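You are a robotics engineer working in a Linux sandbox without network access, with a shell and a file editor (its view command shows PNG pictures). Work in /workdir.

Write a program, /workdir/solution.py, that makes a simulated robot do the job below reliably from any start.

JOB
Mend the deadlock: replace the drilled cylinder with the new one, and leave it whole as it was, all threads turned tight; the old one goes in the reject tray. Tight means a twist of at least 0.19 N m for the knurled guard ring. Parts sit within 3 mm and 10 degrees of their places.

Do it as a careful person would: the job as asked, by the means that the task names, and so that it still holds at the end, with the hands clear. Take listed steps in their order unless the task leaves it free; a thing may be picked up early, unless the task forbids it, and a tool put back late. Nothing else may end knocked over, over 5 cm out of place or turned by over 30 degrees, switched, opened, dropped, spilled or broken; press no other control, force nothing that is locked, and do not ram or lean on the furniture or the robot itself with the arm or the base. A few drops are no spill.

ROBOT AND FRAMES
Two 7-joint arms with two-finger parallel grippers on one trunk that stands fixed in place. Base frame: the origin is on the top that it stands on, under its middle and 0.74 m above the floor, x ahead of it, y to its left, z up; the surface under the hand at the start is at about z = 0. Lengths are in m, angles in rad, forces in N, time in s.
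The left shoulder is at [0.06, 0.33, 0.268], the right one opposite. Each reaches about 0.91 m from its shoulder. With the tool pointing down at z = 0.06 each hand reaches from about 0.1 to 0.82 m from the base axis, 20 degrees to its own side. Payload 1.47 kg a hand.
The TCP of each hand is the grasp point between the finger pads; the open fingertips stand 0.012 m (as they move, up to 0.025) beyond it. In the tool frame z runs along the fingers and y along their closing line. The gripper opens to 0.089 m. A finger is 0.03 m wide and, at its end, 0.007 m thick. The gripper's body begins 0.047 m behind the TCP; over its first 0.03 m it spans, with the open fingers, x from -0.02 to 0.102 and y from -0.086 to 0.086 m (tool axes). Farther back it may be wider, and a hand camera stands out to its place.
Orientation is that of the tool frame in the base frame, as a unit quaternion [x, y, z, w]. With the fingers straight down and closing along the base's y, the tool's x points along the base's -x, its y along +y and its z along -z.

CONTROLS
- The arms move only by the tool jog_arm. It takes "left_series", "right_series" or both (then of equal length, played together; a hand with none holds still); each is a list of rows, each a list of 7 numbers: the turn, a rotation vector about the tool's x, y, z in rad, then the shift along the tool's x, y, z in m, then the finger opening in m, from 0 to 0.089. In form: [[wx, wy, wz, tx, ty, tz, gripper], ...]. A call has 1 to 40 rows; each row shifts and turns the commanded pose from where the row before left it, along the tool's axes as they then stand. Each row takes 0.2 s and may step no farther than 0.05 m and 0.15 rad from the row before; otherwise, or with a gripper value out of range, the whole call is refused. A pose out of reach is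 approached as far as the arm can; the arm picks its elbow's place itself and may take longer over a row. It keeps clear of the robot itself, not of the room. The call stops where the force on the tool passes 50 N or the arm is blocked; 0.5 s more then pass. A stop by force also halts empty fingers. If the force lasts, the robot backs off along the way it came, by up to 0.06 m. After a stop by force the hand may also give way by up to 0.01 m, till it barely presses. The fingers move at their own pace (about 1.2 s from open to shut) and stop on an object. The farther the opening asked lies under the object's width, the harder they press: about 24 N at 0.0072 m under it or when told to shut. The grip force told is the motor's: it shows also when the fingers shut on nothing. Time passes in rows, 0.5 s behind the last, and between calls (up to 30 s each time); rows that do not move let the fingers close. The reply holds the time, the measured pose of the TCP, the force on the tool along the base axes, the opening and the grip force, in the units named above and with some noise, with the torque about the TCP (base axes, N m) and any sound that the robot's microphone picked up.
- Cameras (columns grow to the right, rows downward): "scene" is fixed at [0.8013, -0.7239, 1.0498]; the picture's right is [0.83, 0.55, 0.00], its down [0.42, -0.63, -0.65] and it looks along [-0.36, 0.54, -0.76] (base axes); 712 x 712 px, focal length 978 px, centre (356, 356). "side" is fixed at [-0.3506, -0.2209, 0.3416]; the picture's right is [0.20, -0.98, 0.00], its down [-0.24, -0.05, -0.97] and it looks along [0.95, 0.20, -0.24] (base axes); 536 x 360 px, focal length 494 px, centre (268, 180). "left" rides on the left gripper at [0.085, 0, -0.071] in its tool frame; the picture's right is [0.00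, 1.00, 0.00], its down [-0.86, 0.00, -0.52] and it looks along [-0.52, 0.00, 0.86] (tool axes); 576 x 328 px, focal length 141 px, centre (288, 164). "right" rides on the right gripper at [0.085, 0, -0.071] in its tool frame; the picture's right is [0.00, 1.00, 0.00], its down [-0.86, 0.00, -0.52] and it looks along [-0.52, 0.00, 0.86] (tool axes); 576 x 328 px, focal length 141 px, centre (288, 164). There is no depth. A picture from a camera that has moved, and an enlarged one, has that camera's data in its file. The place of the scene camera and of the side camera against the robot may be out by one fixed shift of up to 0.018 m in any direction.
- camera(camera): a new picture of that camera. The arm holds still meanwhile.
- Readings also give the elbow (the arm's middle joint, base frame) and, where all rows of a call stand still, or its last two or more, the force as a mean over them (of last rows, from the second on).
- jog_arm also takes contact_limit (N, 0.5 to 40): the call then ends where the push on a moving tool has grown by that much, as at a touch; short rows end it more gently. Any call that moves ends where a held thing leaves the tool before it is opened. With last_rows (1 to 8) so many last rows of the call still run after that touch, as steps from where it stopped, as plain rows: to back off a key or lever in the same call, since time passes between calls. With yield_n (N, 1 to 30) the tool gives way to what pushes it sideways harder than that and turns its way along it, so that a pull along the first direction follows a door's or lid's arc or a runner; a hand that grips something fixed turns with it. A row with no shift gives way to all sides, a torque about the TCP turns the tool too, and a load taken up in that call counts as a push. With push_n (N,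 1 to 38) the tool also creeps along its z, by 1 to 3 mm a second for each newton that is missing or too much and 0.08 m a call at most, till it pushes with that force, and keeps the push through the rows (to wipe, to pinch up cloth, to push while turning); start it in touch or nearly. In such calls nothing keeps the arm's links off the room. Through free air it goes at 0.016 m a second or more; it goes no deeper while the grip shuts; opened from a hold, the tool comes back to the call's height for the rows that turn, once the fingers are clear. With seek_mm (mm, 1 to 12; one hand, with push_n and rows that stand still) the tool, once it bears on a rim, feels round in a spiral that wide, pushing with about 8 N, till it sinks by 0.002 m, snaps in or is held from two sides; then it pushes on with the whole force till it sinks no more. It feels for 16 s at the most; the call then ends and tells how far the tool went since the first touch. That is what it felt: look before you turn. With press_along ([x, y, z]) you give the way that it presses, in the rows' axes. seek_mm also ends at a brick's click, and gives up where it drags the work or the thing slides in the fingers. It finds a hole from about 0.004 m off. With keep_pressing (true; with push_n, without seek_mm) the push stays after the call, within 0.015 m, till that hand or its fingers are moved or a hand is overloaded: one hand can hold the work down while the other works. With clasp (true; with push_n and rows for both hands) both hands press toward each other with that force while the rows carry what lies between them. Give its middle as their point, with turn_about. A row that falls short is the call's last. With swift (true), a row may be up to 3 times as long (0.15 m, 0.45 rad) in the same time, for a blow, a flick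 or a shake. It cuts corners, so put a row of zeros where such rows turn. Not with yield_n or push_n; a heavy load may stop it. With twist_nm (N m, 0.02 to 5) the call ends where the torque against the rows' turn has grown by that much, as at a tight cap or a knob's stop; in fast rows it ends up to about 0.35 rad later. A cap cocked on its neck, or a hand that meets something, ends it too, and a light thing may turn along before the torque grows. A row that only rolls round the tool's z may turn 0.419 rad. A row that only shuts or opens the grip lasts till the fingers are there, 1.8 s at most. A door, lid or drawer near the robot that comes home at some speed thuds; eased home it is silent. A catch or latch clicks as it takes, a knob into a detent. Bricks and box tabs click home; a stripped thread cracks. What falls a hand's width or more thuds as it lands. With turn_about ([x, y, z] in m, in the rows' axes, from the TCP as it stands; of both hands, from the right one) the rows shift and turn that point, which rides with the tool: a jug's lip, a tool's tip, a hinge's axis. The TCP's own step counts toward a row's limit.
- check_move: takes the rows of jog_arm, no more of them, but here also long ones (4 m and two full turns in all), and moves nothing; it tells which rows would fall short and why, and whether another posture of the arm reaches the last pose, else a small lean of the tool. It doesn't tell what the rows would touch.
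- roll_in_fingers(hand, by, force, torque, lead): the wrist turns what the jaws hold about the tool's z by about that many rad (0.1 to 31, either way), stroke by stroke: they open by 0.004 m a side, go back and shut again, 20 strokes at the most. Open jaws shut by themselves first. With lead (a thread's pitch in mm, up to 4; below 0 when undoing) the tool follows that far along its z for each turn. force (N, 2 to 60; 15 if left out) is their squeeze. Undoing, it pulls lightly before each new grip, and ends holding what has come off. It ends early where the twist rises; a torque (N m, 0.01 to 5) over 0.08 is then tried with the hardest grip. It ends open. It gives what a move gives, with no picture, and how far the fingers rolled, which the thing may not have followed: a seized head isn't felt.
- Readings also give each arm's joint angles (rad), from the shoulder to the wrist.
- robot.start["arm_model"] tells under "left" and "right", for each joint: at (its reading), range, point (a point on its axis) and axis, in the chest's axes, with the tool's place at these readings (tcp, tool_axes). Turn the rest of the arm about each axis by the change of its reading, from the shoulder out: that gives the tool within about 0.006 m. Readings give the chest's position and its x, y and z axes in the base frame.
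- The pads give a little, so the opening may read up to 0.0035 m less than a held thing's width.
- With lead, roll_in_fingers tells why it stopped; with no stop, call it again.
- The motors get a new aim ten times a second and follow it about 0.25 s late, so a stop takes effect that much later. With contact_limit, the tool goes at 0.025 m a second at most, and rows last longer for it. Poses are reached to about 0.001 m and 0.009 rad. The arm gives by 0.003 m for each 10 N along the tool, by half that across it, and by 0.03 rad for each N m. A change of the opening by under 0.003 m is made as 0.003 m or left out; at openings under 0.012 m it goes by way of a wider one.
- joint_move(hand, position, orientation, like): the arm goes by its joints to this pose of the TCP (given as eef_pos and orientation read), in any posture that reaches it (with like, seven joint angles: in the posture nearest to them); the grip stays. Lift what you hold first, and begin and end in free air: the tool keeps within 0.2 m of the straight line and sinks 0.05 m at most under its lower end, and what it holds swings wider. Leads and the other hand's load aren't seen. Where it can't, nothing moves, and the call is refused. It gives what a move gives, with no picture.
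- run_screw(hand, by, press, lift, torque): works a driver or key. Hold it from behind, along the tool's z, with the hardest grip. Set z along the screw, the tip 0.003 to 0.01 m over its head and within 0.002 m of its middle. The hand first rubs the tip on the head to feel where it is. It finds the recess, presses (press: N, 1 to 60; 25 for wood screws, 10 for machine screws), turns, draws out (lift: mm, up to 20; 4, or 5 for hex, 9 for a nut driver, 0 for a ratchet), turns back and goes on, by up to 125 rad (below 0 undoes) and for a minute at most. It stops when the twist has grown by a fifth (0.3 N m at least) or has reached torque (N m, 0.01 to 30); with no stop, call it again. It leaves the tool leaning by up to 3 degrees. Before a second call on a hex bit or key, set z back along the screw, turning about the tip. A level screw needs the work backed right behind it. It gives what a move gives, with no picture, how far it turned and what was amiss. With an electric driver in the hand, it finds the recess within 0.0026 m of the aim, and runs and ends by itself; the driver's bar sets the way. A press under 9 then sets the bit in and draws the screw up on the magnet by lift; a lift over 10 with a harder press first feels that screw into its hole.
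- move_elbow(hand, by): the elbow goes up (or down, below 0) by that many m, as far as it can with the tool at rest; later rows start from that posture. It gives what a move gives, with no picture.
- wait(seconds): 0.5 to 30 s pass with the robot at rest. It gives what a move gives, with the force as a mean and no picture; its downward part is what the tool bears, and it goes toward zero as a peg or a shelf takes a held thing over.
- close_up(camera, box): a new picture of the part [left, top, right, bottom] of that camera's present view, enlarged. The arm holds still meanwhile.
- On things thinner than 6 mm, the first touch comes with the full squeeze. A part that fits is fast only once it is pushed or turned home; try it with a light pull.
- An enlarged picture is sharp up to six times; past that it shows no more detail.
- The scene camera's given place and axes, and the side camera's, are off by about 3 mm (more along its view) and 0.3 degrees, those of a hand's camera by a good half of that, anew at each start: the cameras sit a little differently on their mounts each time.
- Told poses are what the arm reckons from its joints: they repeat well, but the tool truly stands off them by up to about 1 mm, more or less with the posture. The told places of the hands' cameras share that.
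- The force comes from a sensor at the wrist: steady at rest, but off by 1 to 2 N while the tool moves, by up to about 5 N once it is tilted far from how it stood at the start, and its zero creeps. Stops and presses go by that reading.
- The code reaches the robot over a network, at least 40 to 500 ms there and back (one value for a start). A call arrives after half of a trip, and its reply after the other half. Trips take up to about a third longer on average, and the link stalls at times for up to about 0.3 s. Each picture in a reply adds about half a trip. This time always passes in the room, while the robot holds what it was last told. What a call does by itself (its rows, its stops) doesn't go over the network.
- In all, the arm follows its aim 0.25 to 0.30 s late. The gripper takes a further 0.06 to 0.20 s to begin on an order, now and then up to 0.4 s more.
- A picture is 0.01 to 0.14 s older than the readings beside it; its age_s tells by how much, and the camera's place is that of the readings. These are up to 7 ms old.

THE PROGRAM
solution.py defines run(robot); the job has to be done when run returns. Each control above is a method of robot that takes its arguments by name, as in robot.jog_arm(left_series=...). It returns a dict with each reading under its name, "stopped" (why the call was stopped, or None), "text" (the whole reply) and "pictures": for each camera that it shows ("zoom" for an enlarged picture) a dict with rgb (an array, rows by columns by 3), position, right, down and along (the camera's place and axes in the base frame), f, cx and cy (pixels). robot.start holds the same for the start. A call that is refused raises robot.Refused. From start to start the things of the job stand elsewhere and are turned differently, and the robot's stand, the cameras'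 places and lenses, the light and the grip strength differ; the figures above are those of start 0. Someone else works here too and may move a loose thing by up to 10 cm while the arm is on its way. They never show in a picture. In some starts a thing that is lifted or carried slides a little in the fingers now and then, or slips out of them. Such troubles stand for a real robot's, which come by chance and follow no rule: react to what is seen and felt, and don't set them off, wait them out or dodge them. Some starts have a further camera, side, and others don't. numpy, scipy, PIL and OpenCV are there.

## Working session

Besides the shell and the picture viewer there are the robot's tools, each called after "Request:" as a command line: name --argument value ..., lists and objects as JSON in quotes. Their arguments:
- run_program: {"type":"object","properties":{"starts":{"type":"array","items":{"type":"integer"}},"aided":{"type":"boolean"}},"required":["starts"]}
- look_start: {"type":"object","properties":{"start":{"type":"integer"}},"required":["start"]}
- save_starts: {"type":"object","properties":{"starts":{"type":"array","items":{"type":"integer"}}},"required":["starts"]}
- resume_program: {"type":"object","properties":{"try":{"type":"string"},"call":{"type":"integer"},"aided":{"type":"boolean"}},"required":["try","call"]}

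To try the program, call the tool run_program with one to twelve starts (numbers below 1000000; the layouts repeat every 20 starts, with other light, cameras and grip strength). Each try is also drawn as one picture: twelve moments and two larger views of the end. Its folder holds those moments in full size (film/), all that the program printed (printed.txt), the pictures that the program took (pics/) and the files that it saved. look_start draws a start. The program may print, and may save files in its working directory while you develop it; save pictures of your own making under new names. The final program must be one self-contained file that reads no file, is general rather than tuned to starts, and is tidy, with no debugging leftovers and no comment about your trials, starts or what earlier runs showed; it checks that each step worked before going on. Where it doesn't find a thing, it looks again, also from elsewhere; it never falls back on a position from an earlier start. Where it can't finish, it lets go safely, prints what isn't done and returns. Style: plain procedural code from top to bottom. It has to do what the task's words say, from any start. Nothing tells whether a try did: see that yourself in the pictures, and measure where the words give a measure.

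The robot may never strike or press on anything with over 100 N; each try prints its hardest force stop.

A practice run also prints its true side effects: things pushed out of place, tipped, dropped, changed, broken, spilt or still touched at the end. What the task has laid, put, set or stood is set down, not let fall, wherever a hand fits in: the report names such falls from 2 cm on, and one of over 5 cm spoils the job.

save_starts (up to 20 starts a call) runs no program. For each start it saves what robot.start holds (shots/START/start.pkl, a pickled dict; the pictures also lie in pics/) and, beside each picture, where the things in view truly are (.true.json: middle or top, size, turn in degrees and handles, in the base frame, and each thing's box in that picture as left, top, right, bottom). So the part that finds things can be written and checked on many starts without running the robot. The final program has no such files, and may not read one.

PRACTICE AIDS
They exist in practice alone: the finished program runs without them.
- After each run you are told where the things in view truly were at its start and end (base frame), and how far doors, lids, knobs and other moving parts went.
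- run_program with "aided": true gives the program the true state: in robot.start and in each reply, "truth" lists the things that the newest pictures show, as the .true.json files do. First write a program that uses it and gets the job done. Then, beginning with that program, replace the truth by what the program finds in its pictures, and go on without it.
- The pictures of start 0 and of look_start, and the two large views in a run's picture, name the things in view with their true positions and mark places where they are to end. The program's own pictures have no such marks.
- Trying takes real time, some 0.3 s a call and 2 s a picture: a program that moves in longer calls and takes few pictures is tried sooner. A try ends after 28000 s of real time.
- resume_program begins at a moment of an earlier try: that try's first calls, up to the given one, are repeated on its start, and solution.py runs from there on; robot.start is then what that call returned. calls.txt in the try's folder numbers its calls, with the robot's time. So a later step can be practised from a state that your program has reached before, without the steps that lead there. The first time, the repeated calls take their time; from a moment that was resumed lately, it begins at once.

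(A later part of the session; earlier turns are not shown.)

View /tmp/c30.png

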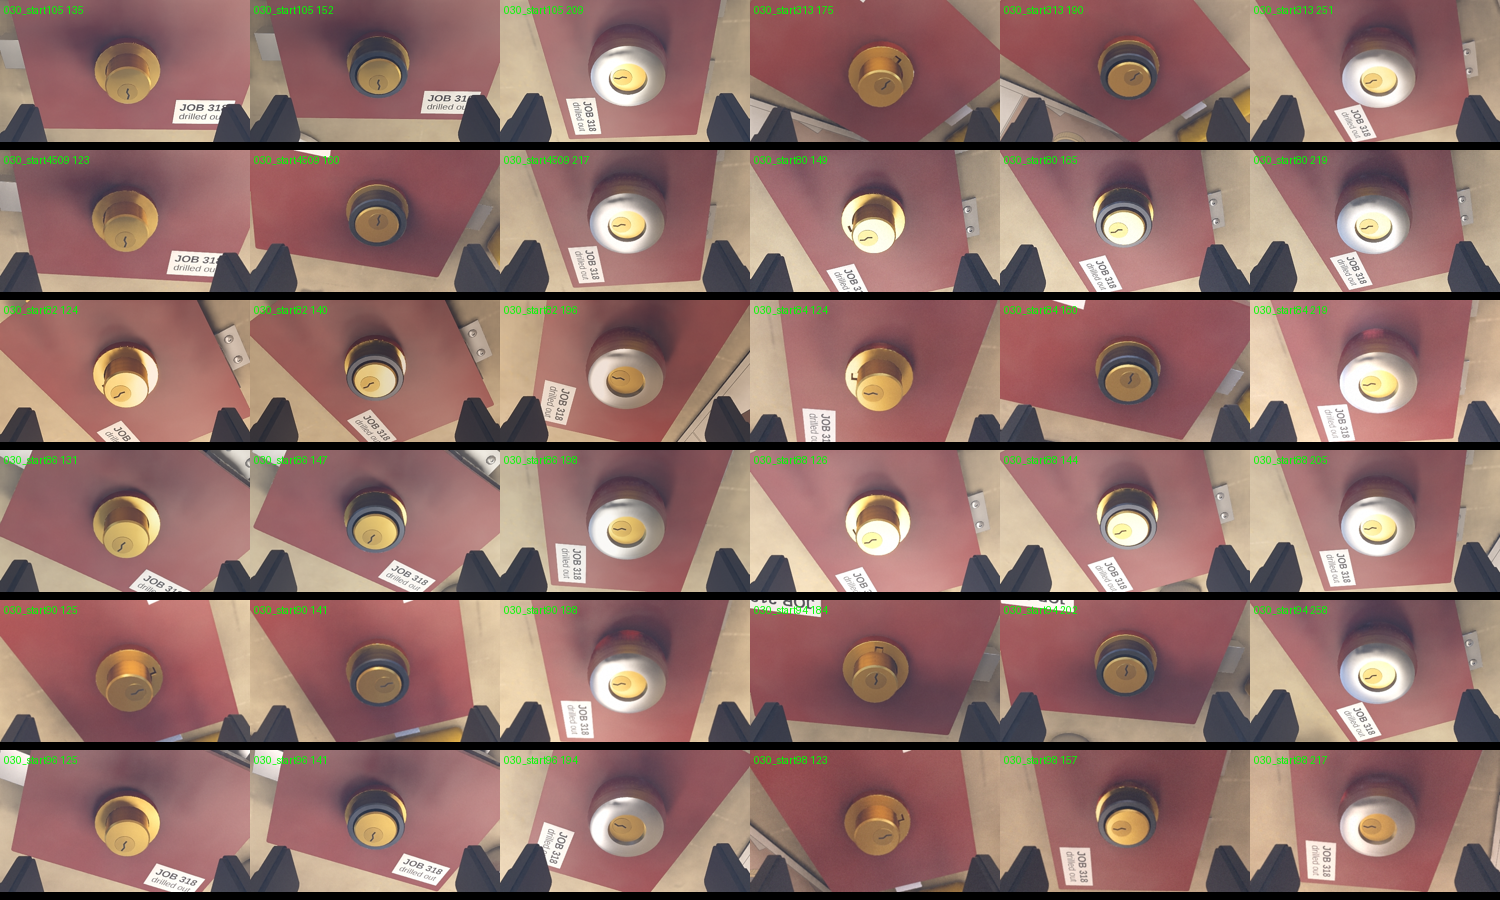

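View /workdir/runs/030_start80/film.png

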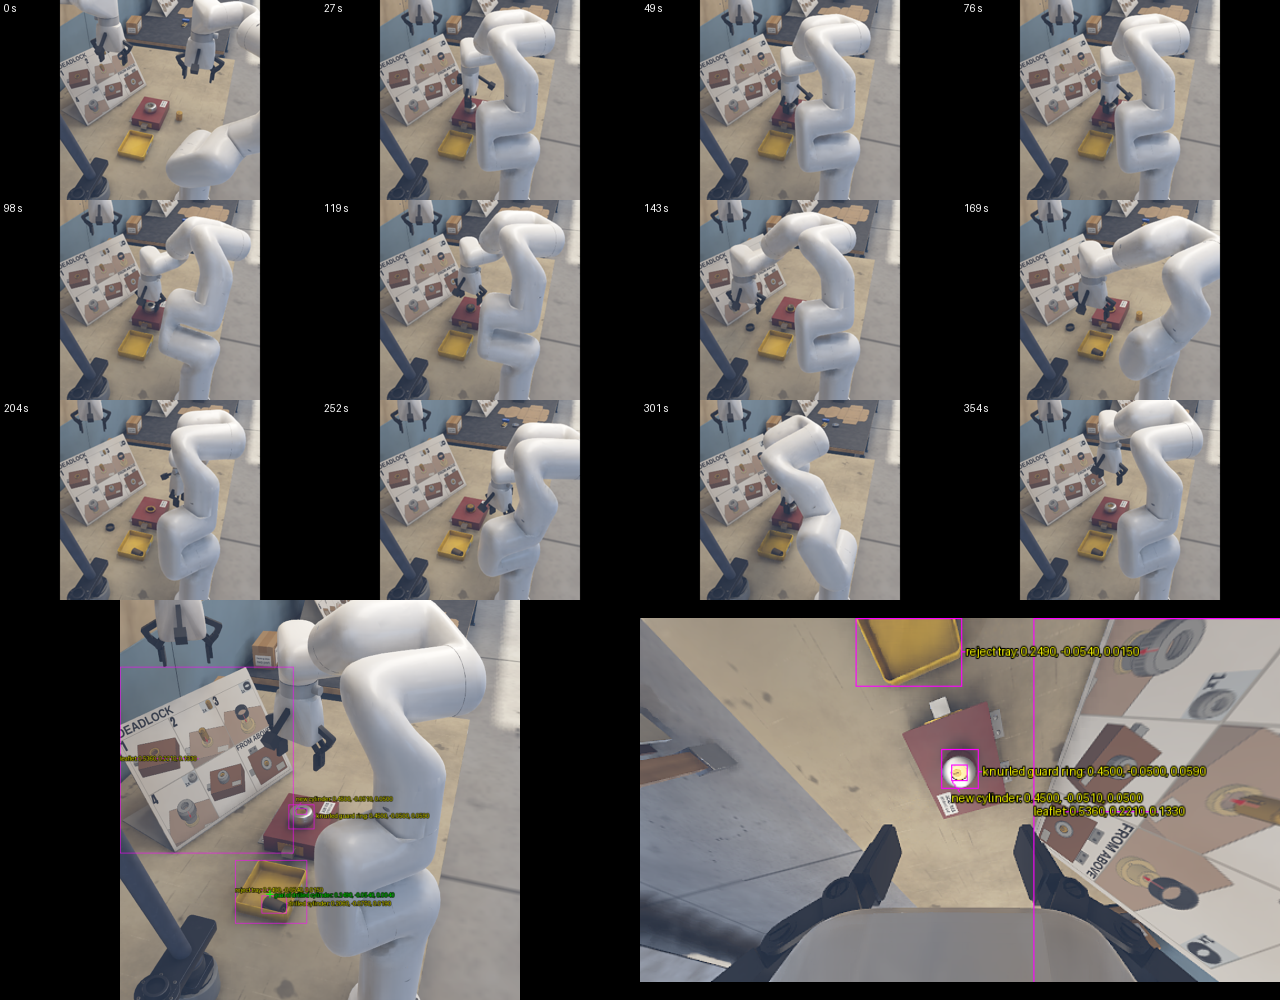

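View /tmp/m98.png

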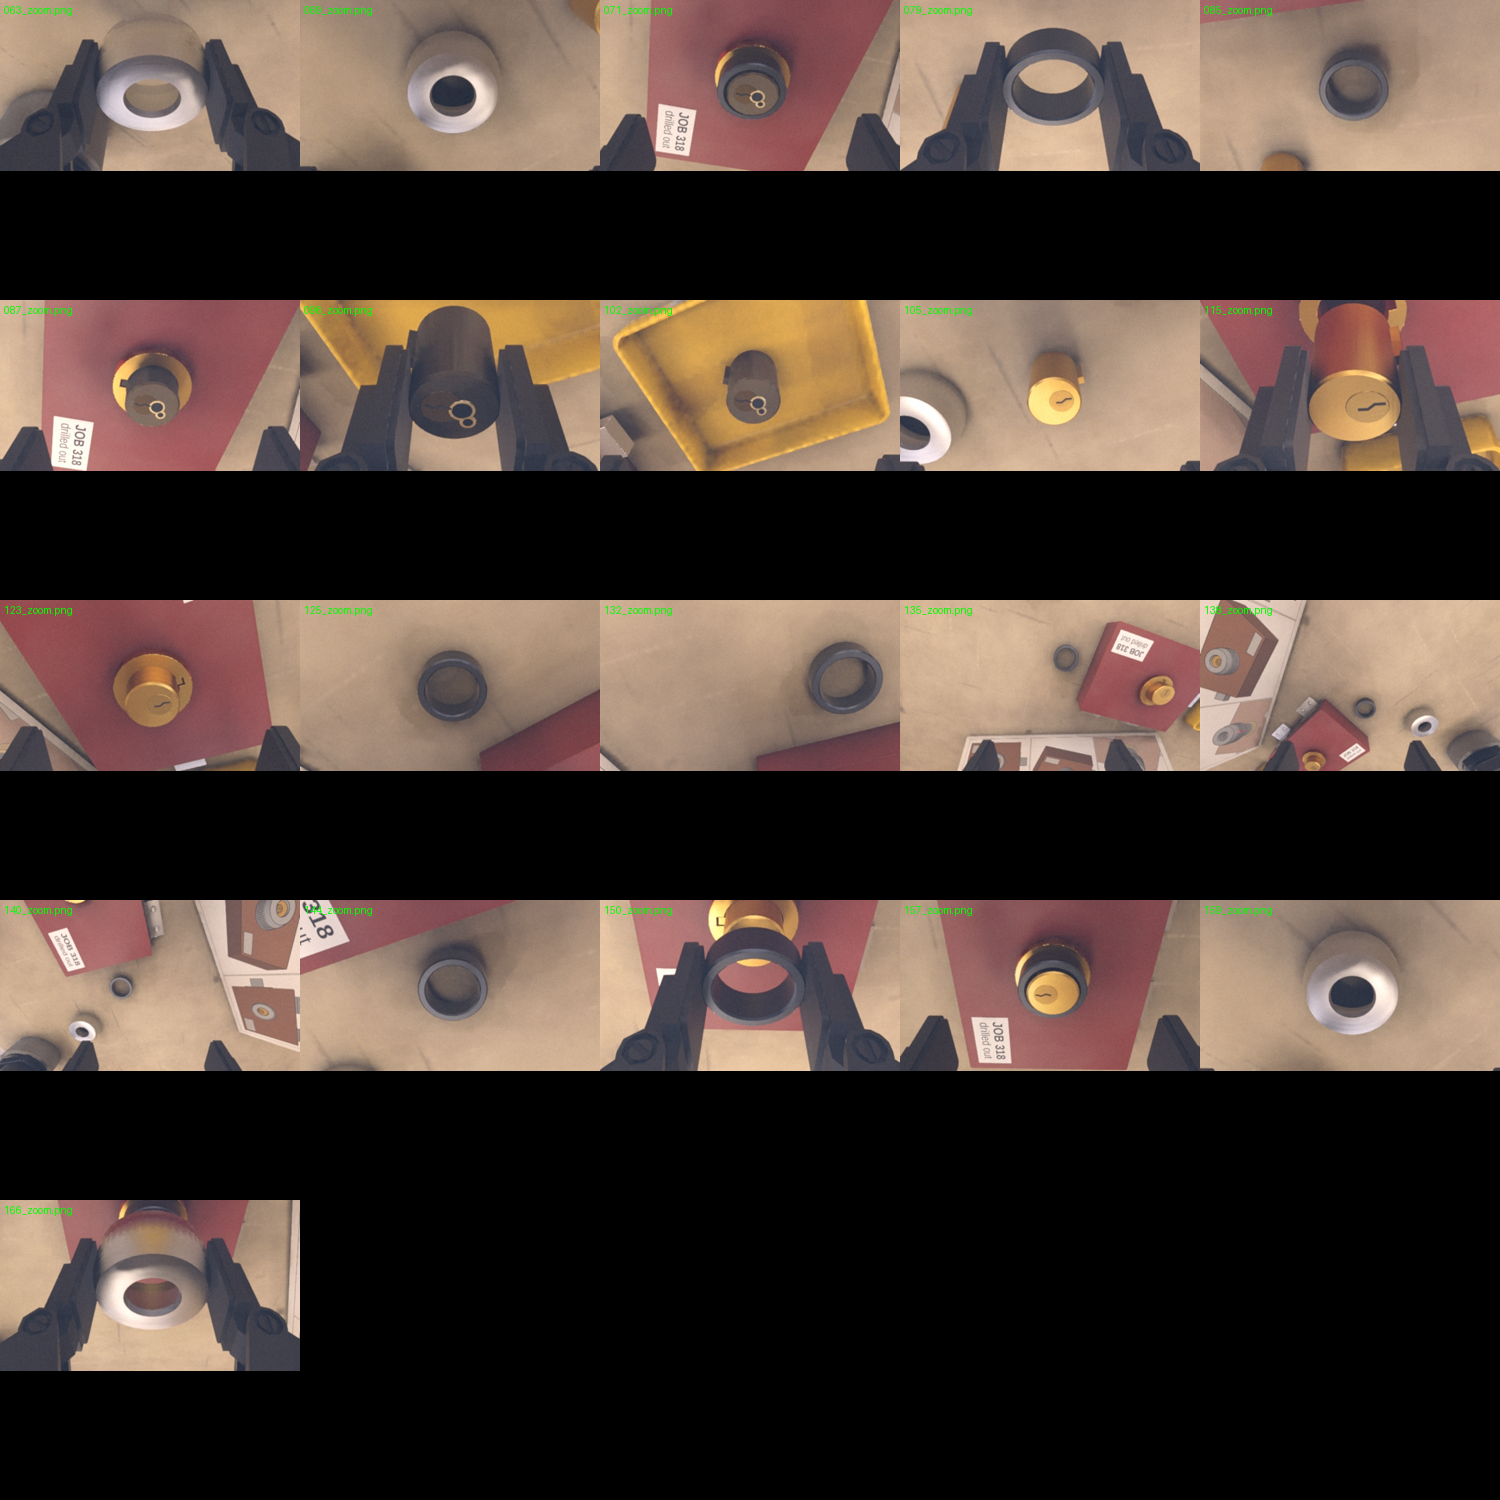

